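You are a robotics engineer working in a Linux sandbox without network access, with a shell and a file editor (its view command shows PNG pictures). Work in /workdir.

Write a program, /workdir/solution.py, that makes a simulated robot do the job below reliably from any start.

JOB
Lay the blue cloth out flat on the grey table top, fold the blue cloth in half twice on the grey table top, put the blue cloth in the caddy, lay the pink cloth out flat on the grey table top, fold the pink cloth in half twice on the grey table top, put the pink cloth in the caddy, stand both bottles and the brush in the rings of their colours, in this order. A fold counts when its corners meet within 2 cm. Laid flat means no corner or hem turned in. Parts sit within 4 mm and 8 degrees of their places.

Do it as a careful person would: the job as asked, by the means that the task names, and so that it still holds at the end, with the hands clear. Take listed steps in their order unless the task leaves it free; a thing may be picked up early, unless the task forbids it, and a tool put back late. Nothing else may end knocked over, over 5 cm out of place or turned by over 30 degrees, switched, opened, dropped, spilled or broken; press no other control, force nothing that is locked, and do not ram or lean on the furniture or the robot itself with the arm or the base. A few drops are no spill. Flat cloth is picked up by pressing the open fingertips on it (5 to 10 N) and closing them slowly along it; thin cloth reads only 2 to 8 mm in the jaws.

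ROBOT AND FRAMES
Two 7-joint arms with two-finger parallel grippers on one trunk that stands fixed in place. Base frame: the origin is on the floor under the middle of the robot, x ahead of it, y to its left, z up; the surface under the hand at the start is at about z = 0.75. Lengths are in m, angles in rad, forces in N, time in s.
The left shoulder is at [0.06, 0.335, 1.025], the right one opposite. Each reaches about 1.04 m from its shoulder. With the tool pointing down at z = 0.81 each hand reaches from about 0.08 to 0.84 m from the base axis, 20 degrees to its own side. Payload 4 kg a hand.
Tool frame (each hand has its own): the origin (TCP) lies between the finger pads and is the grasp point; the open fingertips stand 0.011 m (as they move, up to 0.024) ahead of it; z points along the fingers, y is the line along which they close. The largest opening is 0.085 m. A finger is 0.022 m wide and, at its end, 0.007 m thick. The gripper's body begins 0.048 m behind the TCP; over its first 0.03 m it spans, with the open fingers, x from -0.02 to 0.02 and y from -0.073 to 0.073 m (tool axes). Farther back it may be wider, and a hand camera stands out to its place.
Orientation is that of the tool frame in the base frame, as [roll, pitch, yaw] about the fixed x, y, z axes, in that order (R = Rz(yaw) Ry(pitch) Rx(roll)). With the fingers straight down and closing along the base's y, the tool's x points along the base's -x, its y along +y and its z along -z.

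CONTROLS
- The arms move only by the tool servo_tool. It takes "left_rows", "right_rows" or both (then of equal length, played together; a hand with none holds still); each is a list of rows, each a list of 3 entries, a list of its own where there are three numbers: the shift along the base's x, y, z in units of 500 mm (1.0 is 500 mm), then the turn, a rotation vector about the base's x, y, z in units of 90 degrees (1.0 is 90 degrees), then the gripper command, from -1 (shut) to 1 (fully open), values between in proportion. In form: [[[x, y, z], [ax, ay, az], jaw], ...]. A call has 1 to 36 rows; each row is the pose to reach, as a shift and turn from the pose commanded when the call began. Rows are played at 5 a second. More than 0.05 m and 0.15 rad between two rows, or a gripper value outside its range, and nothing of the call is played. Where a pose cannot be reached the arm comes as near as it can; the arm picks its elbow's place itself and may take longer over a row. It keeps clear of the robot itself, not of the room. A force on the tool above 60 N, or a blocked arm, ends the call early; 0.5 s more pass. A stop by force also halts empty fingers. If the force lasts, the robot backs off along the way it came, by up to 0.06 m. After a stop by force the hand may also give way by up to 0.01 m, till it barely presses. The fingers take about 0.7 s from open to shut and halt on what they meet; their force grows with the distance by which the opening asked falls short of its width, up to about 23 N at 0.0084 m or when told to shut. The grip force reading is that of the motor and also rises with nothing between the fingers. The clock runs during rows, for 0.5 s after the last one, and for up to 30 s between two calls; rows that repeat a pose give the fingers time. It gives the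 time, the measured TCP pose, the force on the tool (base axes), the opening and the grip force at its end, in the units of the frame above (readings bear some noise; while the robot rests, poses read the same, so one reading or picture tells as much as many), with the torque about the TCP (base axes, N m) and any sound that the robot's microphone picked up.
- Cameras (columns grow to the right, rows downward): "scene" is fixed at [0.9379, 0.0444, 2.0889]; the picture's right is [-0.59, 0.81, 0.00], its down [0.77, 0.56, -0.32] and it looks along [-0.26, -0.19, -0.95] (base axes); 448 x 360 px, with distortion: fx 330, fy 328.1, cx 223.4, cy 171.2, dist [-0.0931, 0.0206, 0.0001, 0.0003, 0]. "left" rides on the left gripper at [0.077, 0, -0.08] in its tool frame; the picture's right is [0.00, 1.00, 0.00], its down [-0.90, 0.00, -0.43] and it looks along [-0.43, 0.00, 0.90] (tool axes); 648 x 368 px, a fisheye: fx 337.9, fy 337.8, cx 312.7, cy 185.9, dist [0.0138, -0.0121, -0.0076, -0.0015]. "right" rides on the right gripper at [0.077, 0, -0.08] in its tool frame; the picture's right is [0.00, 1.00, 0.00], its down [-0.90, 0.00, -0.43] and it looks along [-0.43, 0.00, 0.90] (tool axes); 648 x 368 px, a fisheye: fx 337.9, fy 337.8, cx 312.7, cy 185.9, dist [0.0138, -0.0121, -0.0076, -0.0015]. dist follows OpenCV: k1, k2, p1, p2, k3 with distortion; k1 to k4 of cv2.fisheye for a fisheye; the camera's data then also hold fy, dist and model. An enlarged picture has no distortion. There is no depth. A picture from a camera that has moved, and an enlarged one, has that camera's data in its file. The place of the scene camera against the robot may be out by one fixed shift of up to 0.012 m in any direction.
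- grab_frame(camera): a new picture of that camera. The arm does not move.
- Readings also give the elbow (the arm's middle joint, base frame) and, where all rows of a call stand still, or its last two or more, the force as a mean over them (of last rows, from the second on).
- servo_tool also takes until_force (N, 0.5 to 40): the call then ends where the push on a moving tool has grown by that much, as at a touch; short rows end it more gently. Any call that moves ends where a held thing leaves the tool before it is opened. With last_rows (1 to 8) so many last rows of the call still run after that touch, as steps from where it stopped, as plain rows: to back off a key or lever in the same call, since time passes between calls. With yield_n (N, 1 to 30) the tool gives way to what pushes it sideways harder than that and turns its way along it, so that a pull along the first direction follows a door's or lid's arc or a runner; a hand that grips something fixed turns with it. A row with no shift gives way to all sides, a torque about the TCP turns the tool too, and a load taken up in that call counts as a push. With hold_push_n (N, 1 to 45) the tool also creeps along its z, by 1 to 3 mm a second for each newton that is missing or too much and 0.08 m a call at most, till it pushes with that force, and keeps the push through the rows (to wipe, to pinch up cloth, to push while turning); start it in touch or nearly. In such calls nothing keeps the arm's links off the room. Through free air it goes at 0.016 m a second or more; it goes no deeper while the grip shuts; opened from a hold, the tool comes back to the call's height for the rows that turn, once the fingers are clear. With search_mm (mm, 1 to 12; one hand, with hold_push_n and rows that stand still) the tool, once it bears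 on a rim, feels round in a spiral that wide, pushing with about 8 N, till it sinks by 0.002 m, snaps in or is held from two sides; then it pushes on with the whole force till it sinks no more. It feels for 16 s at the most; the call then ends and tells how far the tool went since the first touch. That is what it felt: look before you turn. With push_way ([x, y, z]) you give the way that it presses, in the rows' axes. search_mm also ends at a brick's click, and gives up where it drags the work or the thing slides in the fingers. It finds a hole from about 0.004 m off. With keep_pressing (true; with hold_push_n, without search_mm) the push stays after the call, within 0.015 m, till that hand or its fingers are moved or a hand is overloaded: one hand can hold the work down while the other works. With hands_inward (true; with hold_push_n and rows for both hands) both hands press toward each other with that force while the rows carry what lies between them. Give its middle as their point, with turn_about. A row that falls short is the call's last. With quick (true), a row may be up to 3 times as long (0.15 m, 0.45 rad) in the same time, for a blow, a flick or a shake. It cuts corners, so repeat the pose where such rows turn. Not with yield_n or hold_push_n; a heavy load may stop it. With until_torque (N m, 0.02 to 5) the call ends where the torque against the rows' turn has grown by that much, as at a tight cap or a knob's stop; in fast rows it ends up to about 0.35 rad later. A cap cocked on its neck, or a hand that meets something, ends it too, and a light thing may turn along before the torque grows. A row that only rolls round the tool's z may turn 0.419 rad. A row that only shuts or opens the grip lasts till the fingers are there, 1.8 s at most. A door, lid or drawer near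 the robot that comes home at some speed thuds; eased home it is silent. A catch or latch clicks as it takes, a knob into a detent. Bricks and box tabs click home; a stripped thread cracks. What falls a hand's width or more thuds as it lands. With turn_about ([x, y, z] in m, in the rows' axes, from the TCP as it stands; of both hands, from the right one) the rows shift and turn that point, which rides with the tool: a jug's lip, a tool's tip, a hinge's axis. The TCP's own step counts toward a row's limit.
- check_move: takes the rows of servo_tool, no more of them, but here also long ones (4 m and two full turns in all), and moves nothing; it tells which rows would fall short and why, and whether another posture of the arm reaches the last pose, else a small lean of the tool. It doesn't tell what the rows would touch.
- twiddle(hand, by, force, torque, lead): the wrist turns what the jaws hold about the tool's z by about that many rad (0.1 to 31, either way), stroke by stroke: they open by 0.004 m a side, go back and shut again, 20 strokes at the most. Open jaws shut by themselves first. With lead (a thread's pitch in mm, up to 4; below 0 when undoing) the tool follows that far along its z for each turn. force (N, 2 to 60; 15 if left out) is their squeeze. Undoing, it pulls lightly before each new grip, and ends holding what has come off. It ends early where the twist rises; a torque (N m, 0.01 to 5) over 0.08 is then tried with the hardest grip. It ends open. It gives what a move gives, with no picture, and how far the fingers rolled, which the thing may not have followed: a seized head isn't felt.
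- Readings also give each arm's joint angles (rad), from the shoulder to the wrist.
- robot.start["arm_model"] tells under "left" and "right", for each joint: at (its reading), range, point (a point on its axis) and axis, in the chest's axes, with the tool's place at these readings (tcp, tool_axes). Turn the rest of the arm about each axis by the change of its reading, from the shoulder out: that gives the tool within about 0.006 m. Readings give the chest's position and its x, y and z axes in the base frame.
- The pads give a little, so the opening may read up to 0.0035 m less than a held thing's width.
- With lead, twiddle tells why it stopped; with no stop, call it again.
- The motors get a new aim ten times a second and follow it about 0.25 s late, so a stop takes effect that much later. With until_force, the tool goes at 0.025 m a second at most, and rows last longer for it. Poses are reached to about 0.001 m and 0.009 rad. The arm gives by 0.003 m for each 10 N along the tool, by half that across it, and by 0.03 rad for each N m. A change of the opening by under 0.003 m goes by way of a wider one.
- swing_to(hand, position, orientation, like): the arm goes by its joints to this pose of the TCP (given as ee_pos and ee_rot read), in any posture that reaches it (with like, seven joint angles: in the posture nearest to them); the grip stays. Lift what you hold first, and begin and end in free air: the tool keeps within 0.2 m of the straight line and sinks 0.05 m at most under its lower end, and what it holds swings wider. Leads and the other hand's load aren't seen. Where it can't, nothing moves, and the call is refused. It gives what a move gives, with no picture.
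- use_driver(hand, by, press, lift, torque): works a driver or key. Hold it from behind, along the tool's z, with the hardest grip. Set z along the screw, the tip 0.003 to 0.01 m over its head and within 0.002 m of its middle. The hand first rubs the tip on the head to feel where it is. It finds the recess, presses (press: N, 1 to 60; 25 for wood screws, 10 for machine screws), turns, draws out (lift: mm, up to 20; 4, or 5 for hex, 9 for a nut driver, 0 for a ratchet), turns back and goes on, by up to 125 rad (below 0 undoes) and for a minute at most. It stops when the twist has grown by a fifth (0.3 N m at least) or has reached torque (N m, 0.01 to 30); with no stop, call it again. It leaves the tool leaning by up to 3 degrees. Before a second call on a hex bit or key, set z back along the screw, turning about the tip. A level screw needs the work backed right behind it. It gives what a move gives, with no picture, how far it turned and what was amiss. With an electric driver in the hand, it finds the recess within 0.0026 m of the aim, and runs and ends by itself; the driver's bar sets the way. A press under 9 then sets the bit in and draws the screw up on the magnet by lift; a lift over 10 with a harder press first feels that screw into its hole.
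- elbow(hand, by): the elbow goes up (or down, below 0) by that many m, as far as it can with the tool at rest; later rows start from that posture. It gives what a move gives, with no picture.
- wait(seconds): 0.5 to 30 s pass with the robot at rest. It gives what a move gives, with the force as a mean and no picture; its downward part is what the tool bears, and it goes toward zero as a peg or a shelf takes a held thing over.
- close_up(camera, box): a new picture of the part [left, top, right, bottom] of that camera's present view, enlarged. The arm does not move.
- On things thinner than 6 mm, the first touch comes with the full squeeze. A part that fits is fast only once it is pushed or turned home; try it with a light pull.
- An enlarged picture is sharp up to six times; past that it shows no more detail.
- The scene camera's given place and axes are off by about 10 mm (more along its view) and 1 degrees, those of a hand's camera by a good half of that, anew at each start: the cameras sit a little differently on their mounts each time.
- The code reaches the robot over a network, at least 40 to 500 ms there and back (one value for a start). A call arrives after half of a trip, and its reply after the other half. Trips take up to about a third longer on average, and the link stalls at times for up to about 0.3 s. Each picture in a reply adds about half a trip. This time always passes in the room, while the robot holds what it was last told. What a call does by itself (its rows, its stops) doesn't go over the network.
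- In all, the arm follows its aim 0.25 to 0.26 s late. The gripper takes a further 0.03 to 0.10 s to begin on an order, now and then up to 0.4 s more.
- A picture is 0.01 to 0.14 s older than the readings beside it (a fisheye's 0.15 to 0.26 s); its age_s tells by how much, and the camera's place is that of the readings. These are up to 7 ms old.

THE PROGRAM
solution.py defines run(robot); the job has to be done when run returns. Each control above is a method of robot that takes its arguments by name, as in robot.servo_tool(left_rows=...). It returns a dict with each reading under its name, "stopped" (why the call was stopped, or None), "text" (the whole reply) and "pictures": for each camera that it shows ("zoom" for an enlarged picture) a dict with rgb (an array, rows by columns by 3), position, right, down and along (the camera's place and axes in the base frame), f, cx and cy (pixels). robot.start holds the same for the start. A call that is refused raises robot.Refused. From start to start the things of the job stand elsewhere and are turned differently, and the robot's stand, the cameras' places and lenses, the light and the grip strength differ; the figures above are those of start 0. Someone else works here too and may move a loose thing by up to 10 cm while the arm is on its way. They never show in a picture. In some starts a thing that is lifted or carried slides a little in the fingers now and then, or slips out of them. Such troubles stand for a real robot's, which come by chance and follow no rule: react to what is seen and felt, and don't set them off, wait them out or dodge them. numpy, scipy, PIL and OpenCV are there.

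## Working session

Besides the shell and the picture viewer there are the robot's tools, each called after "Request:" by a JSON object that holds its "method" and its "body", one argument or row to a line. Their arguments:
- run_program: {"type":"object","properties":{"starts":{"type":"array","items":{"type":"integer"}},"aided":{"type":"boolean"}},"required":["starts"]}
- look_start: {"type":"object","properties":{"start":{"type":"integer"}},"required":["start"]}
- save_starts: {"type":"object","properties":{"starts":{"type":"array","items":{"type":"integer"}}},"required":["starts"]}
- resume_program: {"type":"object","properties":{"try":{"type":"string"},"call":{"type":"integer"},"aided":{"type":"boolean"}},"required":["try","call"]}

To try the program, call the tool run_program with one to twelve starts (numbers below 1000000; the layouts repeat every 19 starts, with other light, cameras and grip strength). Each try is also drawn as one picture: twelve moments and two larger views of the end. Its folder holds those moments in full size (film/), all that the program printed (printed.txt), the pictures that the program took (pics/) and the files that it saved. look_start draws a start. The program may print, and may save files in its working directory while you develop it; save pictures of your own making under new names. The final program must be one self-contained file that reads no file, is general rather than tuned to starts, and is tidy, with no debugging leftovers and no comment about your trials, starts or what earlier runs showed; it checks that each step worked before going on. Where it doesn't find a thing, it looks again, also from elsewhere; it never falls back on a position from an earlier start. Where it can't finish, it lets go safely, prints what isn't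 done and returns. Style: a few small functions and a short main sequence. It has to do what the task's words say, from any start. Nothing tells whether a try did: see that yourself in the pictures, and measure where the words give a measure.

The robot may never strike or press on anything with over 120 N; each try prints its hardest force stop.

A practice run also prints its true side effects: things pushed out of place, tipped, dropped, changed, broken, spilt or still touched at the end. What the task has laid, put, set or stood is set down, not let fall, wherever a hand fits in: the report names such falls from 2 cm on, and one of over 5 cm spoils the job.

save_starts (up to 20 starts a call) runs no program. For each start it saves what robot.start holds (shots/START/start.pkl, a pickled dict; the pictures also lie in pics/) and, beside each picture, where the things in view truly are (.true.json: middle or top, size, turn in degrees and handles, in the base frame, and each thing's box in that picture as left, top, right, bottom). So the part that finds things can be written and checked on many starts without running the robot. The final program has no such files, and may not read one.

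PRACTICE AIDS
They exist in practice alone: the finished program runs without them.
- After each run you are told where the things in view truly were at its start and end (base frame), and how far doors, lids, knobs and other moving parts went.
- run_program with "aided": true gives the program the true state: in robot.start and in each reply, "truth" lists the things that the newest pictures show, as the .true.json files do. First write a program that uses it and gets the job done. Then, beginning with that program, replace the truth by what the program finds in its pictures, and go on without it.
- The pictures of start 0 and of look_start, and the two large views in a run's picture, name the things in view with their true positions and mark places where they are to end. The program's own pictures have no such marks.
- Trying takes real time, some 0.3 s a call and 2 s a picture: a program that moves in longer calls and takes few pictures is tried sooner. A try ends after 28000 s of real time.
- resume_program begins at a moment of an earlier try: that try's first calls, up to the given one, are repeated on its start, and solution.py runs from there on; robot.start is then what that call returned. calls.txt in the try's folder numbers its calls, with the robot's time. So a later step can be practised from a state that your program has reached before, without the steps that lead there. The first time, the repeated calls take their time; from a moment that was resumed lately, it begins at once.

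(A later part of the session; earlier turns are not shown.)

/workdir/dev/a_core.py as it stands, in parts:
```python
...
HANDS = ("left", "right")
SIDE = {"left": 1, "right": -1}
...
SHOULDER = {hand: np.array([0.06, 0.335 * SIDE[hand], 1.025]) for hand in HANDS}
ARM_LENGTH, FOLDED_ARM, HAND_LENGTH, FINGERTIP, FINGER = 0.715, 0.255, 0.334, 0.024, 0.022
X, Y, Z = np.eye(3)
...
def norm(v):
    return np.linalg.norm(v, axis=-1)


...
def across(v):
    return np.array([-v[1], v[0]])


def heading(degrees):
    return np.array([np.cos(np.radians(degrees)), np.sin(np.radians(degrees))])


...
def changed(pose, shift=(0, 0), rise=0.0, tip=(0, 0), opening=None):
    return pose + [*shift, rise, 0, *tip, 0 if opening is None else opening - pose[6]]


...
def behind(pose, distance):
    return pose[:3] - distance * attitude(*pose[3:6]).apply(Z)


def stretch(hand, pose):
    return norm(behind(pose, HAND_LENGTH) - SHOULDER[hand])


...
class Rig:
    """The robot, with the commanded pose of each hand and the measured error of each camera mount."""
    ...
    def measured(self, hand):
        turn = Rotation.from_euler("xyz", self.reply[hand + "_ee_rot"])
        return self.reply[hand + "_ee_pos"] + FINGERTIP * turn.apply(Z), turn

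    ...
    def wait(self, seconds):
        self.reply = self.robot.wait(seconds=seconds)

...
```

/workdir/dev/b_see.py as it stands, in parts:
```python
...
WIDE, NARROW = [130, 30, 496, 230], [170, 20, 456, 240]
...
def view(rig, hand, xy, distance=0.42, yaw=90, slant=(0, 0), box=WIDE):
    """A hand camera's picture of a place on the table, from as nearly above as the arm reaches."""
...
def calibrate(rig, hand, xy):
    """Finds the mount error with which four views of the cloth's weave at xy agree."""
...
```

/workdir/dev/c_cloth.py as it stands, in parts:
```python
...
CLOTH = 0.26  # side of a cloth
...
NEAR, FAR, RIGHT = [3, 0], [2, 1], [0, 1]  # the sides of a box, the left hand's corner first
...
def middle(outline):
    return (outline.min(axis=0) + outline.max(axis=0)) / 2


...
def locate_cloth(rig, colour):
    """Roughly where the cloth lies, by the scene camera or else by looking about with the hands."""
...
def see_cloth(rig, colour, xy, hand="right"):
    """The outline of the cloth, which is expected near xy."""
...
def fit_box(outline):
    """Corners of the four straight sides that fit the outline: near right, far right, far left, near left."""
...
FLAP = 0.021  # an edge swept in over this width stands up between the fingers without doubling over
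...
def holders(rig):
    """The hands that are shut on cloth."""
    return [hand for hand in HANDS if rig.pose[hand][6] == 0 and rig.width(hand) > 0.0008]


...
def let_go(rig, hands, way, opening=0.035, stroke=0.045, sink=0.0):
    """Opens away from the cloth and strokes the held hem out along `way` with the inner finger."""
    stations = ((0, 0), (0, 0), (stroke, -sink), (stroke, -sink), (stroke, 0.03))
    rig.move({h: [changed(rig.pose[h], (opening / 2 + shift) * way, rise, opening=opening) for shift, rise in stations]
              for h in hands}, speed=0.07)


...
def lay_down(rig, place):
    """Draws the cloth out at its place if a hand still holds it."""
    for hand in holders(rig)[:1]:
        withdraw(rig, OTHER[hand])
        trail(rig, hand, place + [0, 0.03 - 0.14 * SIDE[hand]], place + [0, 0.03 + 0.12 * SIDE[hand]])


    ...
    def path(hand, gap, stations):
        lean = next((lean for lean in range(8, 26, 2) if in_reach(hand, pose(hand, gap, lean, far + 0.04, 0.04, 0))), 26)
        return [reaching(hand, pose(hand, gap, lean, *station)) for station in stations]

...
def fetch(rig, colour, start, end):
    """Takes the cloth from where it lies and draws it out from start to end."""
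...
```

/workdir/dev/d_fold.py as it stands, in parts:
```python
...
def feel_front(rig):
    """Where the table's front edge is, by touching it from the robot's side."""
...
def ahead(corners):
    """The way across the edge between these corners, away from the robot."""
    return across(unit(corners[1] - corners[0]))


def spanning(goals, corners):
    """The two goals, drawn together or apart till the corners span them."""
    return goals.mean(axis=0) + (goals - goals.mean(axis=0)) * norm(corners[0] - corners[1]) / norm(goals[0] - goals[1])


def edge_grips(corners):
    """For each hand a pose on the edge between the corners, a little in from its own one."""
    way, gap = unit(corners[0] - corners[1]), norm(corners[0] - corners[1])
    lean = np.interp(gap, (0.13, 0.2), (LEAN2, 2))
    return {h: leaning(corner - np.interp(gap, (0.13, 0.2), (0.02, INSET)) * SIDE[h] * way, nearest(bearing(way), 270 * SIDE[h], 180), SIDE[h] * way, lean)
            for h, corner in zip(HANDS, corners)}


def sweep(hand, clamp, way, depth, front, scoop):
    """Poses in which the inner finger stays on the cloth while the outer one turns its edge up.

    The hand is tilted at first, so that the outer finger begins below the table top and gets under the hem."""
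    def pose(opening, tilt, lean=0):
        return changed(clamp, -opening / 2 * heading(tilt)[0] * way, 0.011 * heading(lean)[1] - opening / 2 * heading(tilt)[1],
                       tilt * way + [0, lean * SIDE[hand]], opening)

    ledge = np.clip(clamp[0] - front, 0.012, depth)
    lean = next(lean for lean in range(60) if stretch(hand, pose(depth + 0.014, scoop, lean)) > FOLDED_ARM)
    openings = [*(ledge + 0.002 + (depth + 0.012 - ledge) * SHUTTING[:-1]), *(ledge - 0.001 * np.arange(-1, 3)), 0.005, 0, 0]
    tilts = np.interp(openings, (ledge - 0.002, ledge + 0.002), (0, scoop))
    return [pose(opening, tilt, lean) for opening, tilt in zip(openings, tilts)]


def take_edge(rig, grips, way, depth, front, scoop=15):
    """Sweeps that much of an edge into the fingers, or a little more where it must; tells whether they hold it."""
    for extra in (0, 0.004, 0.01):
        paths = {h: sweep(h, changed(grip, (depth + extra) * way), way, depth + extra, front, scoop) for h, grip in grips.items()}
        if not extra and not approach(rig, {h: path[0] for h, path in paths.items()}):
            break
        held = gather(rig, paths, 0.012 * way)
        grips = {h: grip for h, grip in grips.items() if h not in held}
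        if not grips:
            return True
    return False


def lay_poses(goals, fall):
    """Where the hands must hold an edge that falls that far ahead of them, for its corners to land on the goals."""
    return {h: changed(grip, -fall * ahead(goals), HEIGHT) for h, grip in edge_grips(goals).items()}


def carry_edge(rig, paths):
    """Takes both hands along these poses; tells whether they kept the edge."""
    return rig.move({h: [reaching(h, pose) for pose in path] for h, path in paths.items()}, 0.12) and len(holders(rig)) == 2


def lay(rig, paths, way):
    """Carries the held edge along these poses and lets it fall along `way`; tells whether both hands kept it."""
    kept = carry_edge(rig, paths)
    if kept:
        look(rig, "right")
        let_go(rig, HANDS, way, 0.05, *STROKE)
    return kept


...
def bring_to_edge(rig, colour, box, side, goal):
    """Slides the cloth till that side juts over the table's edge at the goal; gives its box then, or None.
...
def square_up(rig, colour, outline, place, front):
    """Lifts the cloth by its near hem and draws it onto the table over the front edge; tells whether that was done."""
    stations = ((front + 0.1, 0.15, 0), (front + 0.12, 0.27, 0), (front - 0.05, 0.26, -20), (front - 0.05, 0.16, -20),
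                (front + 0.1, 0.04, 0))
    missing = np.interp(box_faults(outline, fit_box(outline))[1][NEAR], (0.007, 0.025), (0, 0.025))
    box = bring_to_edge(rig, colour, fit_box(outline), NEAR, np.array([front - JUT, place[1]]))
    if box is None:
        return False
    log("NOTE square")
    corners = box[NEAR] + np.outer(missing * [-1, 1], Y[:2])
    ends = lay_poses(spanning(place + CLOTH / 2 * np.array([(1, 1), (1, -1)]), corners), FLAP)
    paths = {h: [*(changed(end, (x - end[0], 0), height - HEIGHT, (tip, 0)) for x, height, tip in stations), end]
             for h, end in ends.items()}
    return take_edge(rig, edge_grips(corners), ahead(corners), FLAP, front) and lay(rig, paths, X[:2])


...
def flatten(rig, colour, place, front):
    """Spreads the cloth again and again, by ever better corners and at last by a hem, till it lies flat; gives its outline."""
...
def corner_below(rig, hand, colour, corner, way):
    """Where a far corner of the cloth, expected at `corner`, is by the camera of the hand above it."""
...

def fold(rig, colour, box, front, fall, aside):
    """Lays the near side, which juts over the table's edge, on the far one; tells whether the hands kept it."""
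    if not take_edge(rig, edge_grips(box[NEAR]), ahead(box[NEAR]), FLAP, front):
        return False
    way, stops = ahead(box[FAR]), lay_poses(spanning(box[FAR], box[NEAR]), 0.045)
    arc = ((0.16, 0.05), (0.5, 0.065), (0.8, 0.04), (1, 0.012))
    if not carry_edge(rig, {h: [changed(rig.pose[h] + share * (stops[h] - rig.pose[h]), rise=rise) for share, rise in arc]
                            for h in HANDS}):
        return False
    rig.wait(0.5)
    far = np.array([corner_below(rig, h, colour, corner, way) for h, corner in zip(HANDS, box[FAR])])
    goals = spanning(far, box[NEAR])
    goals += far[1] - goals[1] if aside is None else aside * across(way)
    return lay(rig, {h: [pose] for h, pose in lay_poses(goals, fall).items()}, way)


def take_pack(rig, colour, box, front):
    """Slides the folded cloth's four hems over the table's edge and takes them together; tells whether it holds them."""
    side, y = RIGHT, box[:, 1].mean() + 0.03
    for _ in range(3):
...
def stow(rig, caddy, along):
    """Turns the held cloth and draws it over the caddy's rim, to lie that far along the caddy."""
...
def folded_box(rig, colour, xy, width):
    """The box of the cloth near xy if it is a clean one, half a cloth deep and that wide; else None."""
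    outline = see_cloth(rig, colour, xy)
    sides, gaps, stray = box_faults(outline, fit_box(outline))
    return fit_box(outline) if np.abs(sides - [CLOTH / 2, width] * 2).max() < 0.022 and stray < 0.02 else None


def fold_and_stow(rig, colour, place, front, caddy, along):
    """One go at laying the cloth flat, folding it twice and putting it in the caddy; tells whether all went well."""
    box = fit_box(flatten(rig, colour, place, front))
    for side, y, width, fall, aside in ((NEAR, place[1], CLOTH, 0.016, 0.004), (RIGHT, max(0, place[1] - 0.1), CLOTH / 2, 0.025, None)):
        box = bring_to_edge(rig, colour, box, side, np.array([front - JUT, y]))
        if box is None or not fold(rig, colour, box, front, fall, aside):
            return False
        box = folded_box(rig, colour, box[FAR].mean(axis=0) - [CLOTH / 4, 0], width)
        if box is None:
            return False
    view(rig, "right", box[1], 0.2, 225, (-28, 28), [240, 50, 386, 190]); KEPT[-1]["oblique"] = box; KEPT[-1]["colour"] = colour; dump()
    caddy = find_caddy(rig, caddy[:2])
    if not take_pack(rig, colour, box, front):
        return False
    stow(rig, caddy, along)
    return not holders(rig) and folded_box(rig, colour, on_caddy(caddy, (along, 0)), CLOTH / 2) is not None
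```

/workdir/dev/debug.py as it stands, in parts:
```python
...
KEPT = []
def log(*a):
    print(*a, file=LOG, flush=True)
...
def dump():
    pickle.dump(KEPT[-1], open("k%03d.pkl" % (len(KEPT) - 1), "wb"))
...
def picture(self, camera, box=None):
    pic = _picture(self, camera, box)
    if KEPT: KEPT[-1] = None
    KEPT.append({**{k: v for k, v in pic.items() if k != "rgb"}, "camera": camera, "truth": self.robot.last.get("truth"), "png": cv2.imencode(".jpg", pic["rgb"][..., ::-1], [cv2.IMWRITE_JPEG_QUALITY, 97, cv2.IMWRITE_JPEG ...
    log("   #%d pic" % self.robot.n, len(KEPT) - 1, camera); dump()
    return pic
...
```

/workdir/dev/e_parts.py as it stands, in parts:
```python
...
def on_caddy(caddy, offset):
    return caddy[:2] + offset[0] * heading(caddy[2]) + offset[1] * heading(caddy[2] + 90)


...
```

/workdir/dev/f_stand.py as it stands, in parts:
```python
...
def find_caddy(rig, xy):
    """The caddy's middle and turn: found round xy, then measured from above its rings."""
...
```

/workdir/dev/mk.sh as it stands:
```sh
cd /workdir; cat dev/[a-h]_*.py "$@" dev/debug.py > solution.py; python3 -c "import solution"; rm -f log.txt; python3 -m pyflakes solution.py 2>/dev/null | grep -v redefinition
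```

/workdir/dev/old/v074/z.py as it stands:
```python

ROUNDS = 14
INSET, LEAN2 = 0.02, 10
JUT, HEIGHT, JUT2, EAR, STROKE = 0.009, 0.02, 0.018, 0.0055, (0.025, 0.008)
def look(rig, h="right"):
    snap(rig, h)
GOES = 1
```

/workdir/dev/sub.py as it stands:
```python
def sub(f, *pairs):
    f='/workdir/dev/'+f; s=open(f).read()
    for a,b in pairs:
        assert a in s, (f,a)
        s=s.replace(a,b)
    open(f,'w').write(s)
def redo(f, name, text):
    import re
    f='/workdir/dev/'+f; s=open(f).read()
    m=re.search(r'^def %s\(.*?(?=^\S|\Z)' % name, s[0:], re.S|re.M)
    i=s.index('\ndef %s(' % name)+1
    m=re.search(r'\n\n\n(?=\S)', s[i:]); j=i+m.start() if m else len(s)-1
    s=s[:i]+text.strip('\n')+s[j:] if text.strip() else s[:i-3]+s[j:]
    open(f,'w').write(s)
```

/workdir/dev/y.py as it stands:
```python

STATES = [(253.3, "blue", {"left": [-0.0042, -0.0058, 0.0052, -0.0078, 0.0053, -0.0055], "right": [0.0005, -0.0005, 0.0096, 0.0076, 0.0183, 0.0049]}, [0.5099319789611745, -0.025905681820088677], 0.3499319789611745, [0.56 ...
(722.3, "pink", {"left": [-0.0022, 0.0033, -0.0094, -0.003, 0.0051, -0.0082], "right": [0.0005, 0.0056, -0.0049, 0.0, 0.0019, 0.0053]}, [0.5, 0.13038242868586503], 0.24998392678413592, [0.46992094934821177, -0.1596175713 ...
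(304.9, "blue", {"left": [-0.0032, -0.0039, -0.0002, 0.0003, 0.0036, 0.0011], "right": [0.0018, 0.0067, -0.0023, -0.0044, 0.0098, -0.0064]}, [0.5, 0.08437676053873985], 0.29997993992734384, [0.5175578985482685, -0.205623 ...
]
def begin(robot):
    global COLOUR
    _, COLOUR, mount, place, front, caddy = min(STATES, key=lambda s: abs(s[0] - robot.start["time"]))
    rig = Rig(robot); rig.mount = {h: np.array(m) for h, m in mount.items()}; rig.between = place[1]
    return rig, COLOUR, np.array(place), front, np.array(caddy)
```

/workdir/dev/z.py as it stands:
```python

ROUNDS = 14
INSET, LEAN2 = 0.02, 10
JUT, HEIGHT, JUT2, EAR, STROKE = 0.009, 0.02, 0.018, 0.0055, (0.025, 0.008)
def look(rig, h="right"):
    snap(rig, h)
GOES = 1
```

View /workdir/pics/m.png

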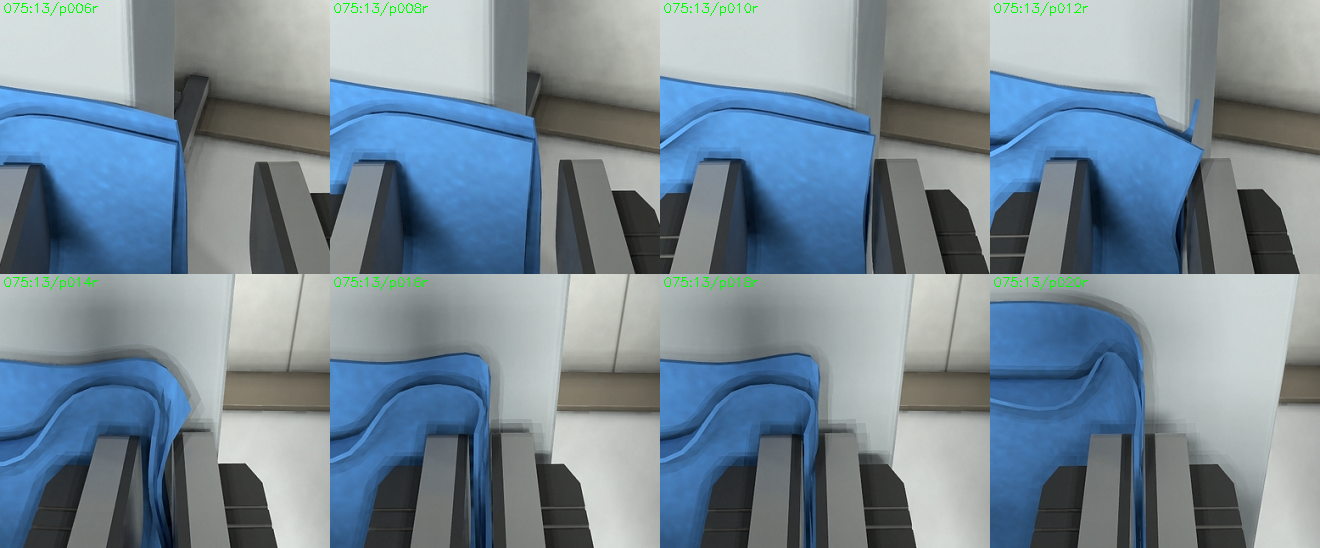

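```bash
cd /workdir; cat > /tmp/e.py <<'E'
import sys; sys.path.insert(0,'/workdir/dev')
from sub import *
redo('d_fold.py','sweep','''
def sweep(hand, clamp, way, depth, front, scoop):
    """Poses in which the inner finger stays on the cloth while the outer one turns its edge up.

    The hand is tilted at first, so that the outer finger begins below the table top and lifts the hem as it shuts."""
    def pose(span, tilt, lean=0):
        opening = span * heading(tilt)[0]
        return changed(clamp, -opening / 2 * heading(tilt)[0] * way, 0.011 * heading(lean)[1] - opening / 2 * heading(tilt)[1],
                       tilt * way + [0, lean * SIDE[hand]], opening)

    def roomy(tilt, lean):
        start = pose(depth + 0.014, tilt, lean)
        return stretch(hand, start) > FOLDED_ARM and (abs(start[3]) < 180 or behind(start, HAND_LENGTH)[0] > 0.16)

    postures = [(tilt, 0) for tilt in np.arange(scoop, 10, -1)] + [(10, lean) for lean in range(40)]
    scoop, lean = next((posture for posture in postures if roomy(*posture)), (10, 0))
    ledge = np.clip(clamp[0] - front, 0.012, depth)
    spans = [*(depth + 0.001 * np.array([14, 14, 11, 8, 5, 3])), *np.arange(depth + 0.002, ledge - 0.003, -0.001), 0.005, 0, 0]
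    return [pose(span, np.interp(span - ledge, WINDOW, (0, scoop)), lean) for span in spans]
''')
sub('d_fold.py',('front, scoop=15):','front, scoop=None):'),('depth + extra, front, scoop)','depth + extra, front, scoop or SCOOP)'))
redo('d_fold.py','fold','''
def fold(rig, colour, box, front, fall, aside):
    """Lays the near side, which juts over the table's edge, on the far one; tells whether the hands kept it."""
    if not take_edge(rig, edge_grips(box[NEAR]), ahead(box[NEAR]), FLAP, front):
        return False
    far, way, ends = box[FAR], ahead(box[FAR]), lay_poses(spanning(box[FAR], box[NEAR]), fall + BACK)
    paths = {h: [changed(rig.pose[h] + share * (ends[h] - rig.pose[h]), rise=rise) for share, rise in ARC] for h in HANDS}
    for _ in range(3):
        if not carry_edge(rig, paths):
            return False
        rig.wait(0.5)
        far = np.array([corner_below(rig, h, colour, corner, way) for h, corner in zip(HANDS, far)])
        goals = spanning(far, box[NEAR])
        ends = lay_poses(goals + (far[1] - goals[1] if aside is None else aside * across(way)), fall)
        if max(norm((ends[h] - rig.pose[h])[:3]) for h in HANDS) < 0.005:
            return lay(rig, {h: [ends[h]] for h in HANDS}, way)
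        paths = {h: [changed(ends[h], -0.005 * way, HOP), ends[h]] for h in HANDS}
    return lay(rig, paths, way)
''')
E
python3 /tmp/e.py
cat >> dev/z.py <<'E'
SCOOP, WINDOW = 15, (0.002, 0.010)
BACK, HOP, ARC = 0.018, 0.012, ((0.16, 0.05), (0.5, 0.075), (0.8, 0.052), (1, 0.026))
E
cat > dev/x.py <<'E'

def run(robot):
    rig, colour, place, front, caddy = begin(robot)
    box = fit_box(see_cloth(rig, colour, np.array([front + 0.12, max(0, place[1] - 0.1)])))
    fold(rig, colour, box, front, 0.025, None)
E
sh dev/mk.sh dev/z.py dev/y.py dev/x.py
```

```text
(no output)
```

Request:
{"method": "resume_program", "body": {
  "try": "074_start13",
  "call": 125,
  "aided": true
}}

```text
start 13: the program ran to its end; ended at 262 s after 5 calls; force stops 0; side effects: blue cloth is still touched; picture: runs/076_start13/film.png
truly, at the start (base frame, m): blue cloth middle [0.476, 0.299, 0.767], its own corners [[0.493, 0.292, 0.751], [0.496, 0.231, 0.761], [0.484, 0.321, 0.793], [0.534, 0.401, 0.751]], 30% lying open; grey table top top [0.75, -0.05, 0.75], turned 90.0 degrees; caddy top [0.572, -0.315, 0.754], turned -90.0 degrees; pink cloth middle [0.689, 0.229, 0.768], its own corners [[0.626, 0.284, 0.751], [0.633, 0.202, 0.751], [0.796, 0.16, 0.751], [0.787, 0.243, 0.755]], 24% lying open; spray bottle middle [0.544, -0.591, 0.81], turned 100.0 degrees; polish bottle middle [0.68, -0.577, 0.795], turned -113.0 degrees; dusting brush middle [0.589, -0.516, 0.798], turned 131.0 degrees; panel caddy middle [0.572, -0.338, 0.77], turned -90.0 degrees
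truly, at the end (base frame, m): blue cloth middle [0.473, -0.004, 0.752], its own corners [[0.604, -0.071, 0.751], [0.342, -0.067, 0.751], [0.341, -0.064, 0.752], [0.599, -0.069, 0.752]], 51% lying open; grey table top top [0.75, -0.05, 0.75], turned 90.0 degrees; caddy top [0.572, -0.315, 0.754], turned -90.0 degrees; pink cloth middle [0.68, 0.416, 0.763], its own corners [[0.735, 0.35, 0.751], [0.597, 0.376, 0.755], [0.753, 0.332, 0.751], [0.724, 0.431, 0.75]], 29% lying open; spray bottle middle [0.544, -0.591, 0.81], turned 100.0 degrees; polish bottle middle [0.68, -0.577, 0.795], turned -113.0 degrees; dusting brush middle [0.589, -0.516, 0.798], turned 131.0 degrees; panel caddy middle [0.572, -0.338, 0.77], turned -90.0 degrees
```

```bash
cd /workdir; grep -E "NOTE|WIDTHS|NOTOK" runs/076*/log.txt | cut -c1-200
```

```text
NOTE CRASH ValueError: setting an array element with a sequence. The requested array has an inhomogeneous shape after 1 dimensions. The detected shape was (2,) + inhomogeneous part.
```

```bash
cd /workdir; tail -30 runs/076*/log.txt | cut -c1-160
```

```text
   #5 t=262 w9 gather left 0.345 0.045 0.749 271 15 -10 0.034 miss 2 w 0.0344 F [0.2, 0.1, -0.2] q 1.0 0.6 0.2 2.3 0.3 -0.1 -2.8 elb 0.13  
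   #5 t=262 w9 gather right 0.347 -0.043 0.749 -269 15 10 0.034 miss 1 w 0.0343 F [-0.4, 0.9, 2.4] q 0.9 0.6 0.1 2.3 -0.1 -0.1 -2.3 elb -0.14  
NOTE CRASH ValueError: setting an array element with a sequence. The requested array has an inhomogeneous shape after 1 dimensions. The detected shape was (2,) 
Traceback (most recent call last):
  File "solution.py", line 1235, in run
    try: _run(Spy(robot))
         ~~~~^^^^^^^^^^^^
  File "solution.py", line 1169, in run
    fold(rig, colour, box, front, 0.025, None)
    ~~~~^^^^^^^^^^^^^^^^^^^^^^^^^^^^^^^^^^^^^^
  File "solution.py", line 829, in fold
    if not take_edge(rig, edge_grips(box[NEAR]), ahead(box[NEAR]), FLAP, front):
           ~~~~~~~~~^^^^^^^^^^^^^^^^^^^^^^^^^^^^^^^^^^^^^^^^^^^^^^^^^^^^^^^^^^^
  File "solution.py", line 642, in take_edge
    held = gather(rig, paths, 0.012 * way)
  File "solution.py", line 1219, in g
    r = f(*a, **k)
  File "solution.py", line 468, in gather
    rig.move({h: [changed(pose, rise=rig.pose[h][2] - path[0][2]) for pose in path] for h, path in paths.items()},
    ~~~~~~~~^^^^^^^^^^^^^^^^^^^^^^^^^^^^^^^^^^^^^^^^^^^^^^^^^^^^^^^^^^^^^^^^^^^^^^^^^^^^^^^^^^^^^^^^^^^^^^^^^^^^^^
  File "solution.py", line 1203, in move
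    ok = _move(self, paths, *a, **k)
  File "solution.py", line 157, in move
    paths = self.sampled(paths, speed, spin)
  File "solution.py", line 149, in sampled
    legs = np.array([np.diff(path, axis=0) for path in paths.values()])
ValueError: setting an array element with a sequence. The requested array has an inhomogeneous shape after 1 dimensions. The detected shape was (2,) + inhomogen
```

```bash
cd /workdir; cat > /tmp/e.py <<'E'
import sys; sys.path.insert(0,'/workdir/dev')
from sub import *
sub('d_fold.py',('*np.arange(depth + 0.002, ledge - 0.003, -0.001)','*np.linspace(depth + 0.002, ledge - 0.002, 14)'))
E
python3 /tmp/e.py; sh dev/mk.sh dev/z.py dev/y.py dev/x.py
```

```text
(no output)
```

Request:
{"method": "resume_program", "body": {
  "try": "074_start13",
  "call": 125,
  "aided": true
}}

```text
start 13: the program ran to its end; ended at 282 s after 18 calls; force stops 0; side effects: none; picture: runs/077_start13/film.png
truly, at the start (base frame, m): blue cloth middle [0.476, 0.299, 0.767], its own corners [[0.493, 0.292, 0.751], [0.496, 0.231, 0.761], [0.484, 0.321, 0.793], [0.534, 0.401, 0.751]], 30% lying open; grey table top top [0.75, -0.05, 0.75], turned 90.0 degrees; caddy top [0.572, -0.315, 0.754], turned -90.0 degrees; pink cloth middle [0.689, 0.229, 0.768], its own corners [[0.626, 0.284, 0.751], [0.633, 0.202, 0.751], [0.796, 0.16, 0.751], [0.787, 0.243, 0.755]], 24% lying open; spray bottle middle [0.544, -0.591, 0.81], turned 100.0 degrees; polish bottle middle [0.68, -0.577, 0.795], turned -113.0 degrees; dusting brush middle [0.589, -0.516, 0.798], turned 131.0 degrees; panel caddy middle [0.572, -0.338, 0.77], turned -90.0 degrees
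truly, at the end (base frame, m): blue cloth middle [0.551, -0.005, 0.754], its own corners [[0.611, -0.071, 0.751], [0.605, -0.074, 0.758], [0.613, -0.073, 0.754], [0.606, -0.069, 0.752]], 26% lying open; grey table top top [0.75, -0.05, 0.75], turned 90.0 degrees; caddy top [0.572, -0.315, 0.754], turned -90.0 degrees; pink cloth middle [0.68, 0.416, 0.763], its own corners [[0.735, 0.35, 0.751], [0.597, 0.376, 0.755], [0.753, 0.332, 0.751], [0.724, 0.431, 0.75]], 29% lying open; spray bottle middle [0.544, -0.591, 0.81], turned 100.0 degrees; polish bottle middle [0.68, -0.577, 0.795], turned -113.0 degrees; dusting brush middle [0.589, -0.516, 0.798], turned 131.0 degrees; panel caddy middle [0.572, -0.338, 0.77], turned -90.0 degrees
```

```bash
cd /workdir; grep -E "NOTE|WIDTHS|NOTOK" runs/077*/log.txt | cut -c1-200
```

```text
WIDTHS [0.0021, 0.0024]
NOTE cl 10 -3
NOTE cr 7 -6
NOTE cl 0 0
NOTE cr 1 -1
NOTE peek #16 [[[0.611, -0.071, 0.751], [0.585, -0.072, 0.782], [0.586, -0.071, 0.783], [0.606, -0.069, 0.752]]] [0.586, -0.05, 0.772]
```

```bash
cd /workdir; cat > /tmp/e.py <<'E'
import sys; sys.path.insert(0,'/workdir/dev')
from sub import *
sub('d_fold.py',('(0.02, INSET))','(INSET2 if h == "right" else 0.02, INSET))'),
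 ('box = bring_to_edge(rig, colour, fit_box(outline), NEAR, np.array([front - JUT, place[1]]))','box = bring_to_edge(rig, colour, fit_box(outline), NEAR, np.array([front - JUT, max(0, place[1] - 0.035)]))'),
 ('np.interp(span - ledge, WINDOW, (0, scoop))','np.interp(span - ledge, WINDOW if abs(clamp[3]) > 180 else WINDOW2, (0, scoop))'),
 ('''        look(rig, "right")
        let_go(rig, HANDS, way, 0.05, *STROKE)''','''        look(rig, "right")
        if way is not X[:2] and way[1]: tagged(rig, "held", None)
        let_go(rig, HANDS, way, 0.05, *STROKE)
        if way[1]: rig.wait(0.5); tagged(rig, "laid", NARROW)'''))
redo('d_fold.py','fold_and_stow','''
def fold_and_stow(rig, colour, place, front, caddy, along):
    """One go at laying the cloth flat, folding it twice and putting it in the caddy; tells whether all went well."""
    box = fit_box(flatten(rig, colour, place, front))
    for side, y, width, fall, aside in ((NEAR, max(0, place[1] - 0.035), CLOTH, 0.018, 0.004), (RIGHT, max(0.025, place[1] - 0.1), CLOTH / 2, 0.025, None)):
        box = bring_to_edge(rig, colour, box, side, np.array([front - JUT, y]))
        if box is None or not fold(rig, colour, box, front, fall, aside):
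            return False
        box = folded_box(rig, colour, box[FAR].mean(axis=0) - [CLOTH / 4, 0], width)
        if box is None:
            return False
    oblique(rig, box, colour)
    if along is None: return False
    caddy = find_caddy(rig, caddy[:2])
    if not take_pack(rig, colour, box, front):
        return False
    stow(rig, caddy, along)
    box = None if holders(rig) else folded_box(rig, colour, on_caddy(caddy, (along, 0)), CLOTH / 2)
    if box is not None: oblique(rig, box, colour)
    return box is not None
''')
E
python3 /tmp/e.py
cat >> dev/z.py <<'E'
INSET2, WINDOW2 = 0.02, (-0.002, 0.002)
def tagged(rig, tag, box):
    for h in HANDS:
        rig.picture(h, box); KEPT[-1].update(tag=tag, colour=COLOUR, tip=rig.measured(h)[0]); dump()
def oblique(rig, box, colour):
    view(rig, "right", box[1] + 0.25 * (box.mean(axis=0) - box[1]), 0.2, 225, (-15, 15), [240, 40, 386, 180]); KEPT[-1]["oblique"] = box; KEPT[-1]["colour"] = colour; dump()
E
cat > dev/x_rep.py <<'E'

def run(robot):
    global COLOUR, SCOOP, WINDOW, WINDOW2, INSET, INSET2, LEAN2
    rig = Rig(robot); V = int(rig.reply['left_ee_pos'][0] * 1e4)
    caddy = find_caddy(rig, SHOULDER["right"][:2] + [0.55, 0])
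    rig.between = max(-0.03, caddy[1] + 0.29)
    front = feel_front(rig)
    place = np.array([max(0.5, front + 0.16), rig.between])
    log("BEGIN", caddy.tolist(), place.tolist(), front)
    if locate_cloth(rig, "pink")[1] < place[1] + 0.3:
        fetch(rig, "pink", caddy[:2] + [0.25, 0.69], caddy[:2] + [0.06, 0.69])
    for COLOUR, along in (("blue", 0.079), ("pink", -0.079)):
        for go in range(4):
            V += 1; v = V % 4; log('NOTE variant', v)
            SCOOP, WINDOW = ((15, (0.002, 0.010)), (28, (0.001, 0.011)))[v % 2]
            INSET, INSET2, LEAN2 = ((0.02, 0.02, 10), (0.04, 0.032, 11))[v // 2]
            WINDOW2 = ((-0.002, 0.002), (0.002, 0.018))[COLOUR == "blue"]
            fetch(rig, COLOUR, place - [0, 0.13], place + [0, 0.13])
            for hand in 2 * HANDS:
                if hand not in rig.mount:
                    calibrate(rig, hand, middle(see_cloth(rig, COLOUR, place)))
            if fold_and_stow(rig, COLOUR, place, front, caddy, along if go else None):
                break
            lay_down(rig, place)
            if rig.reply["time"] > 1350: return
E
sh dev/mk.sh dev/z.py dev/x_rep.py
```

```text
(no output)
```

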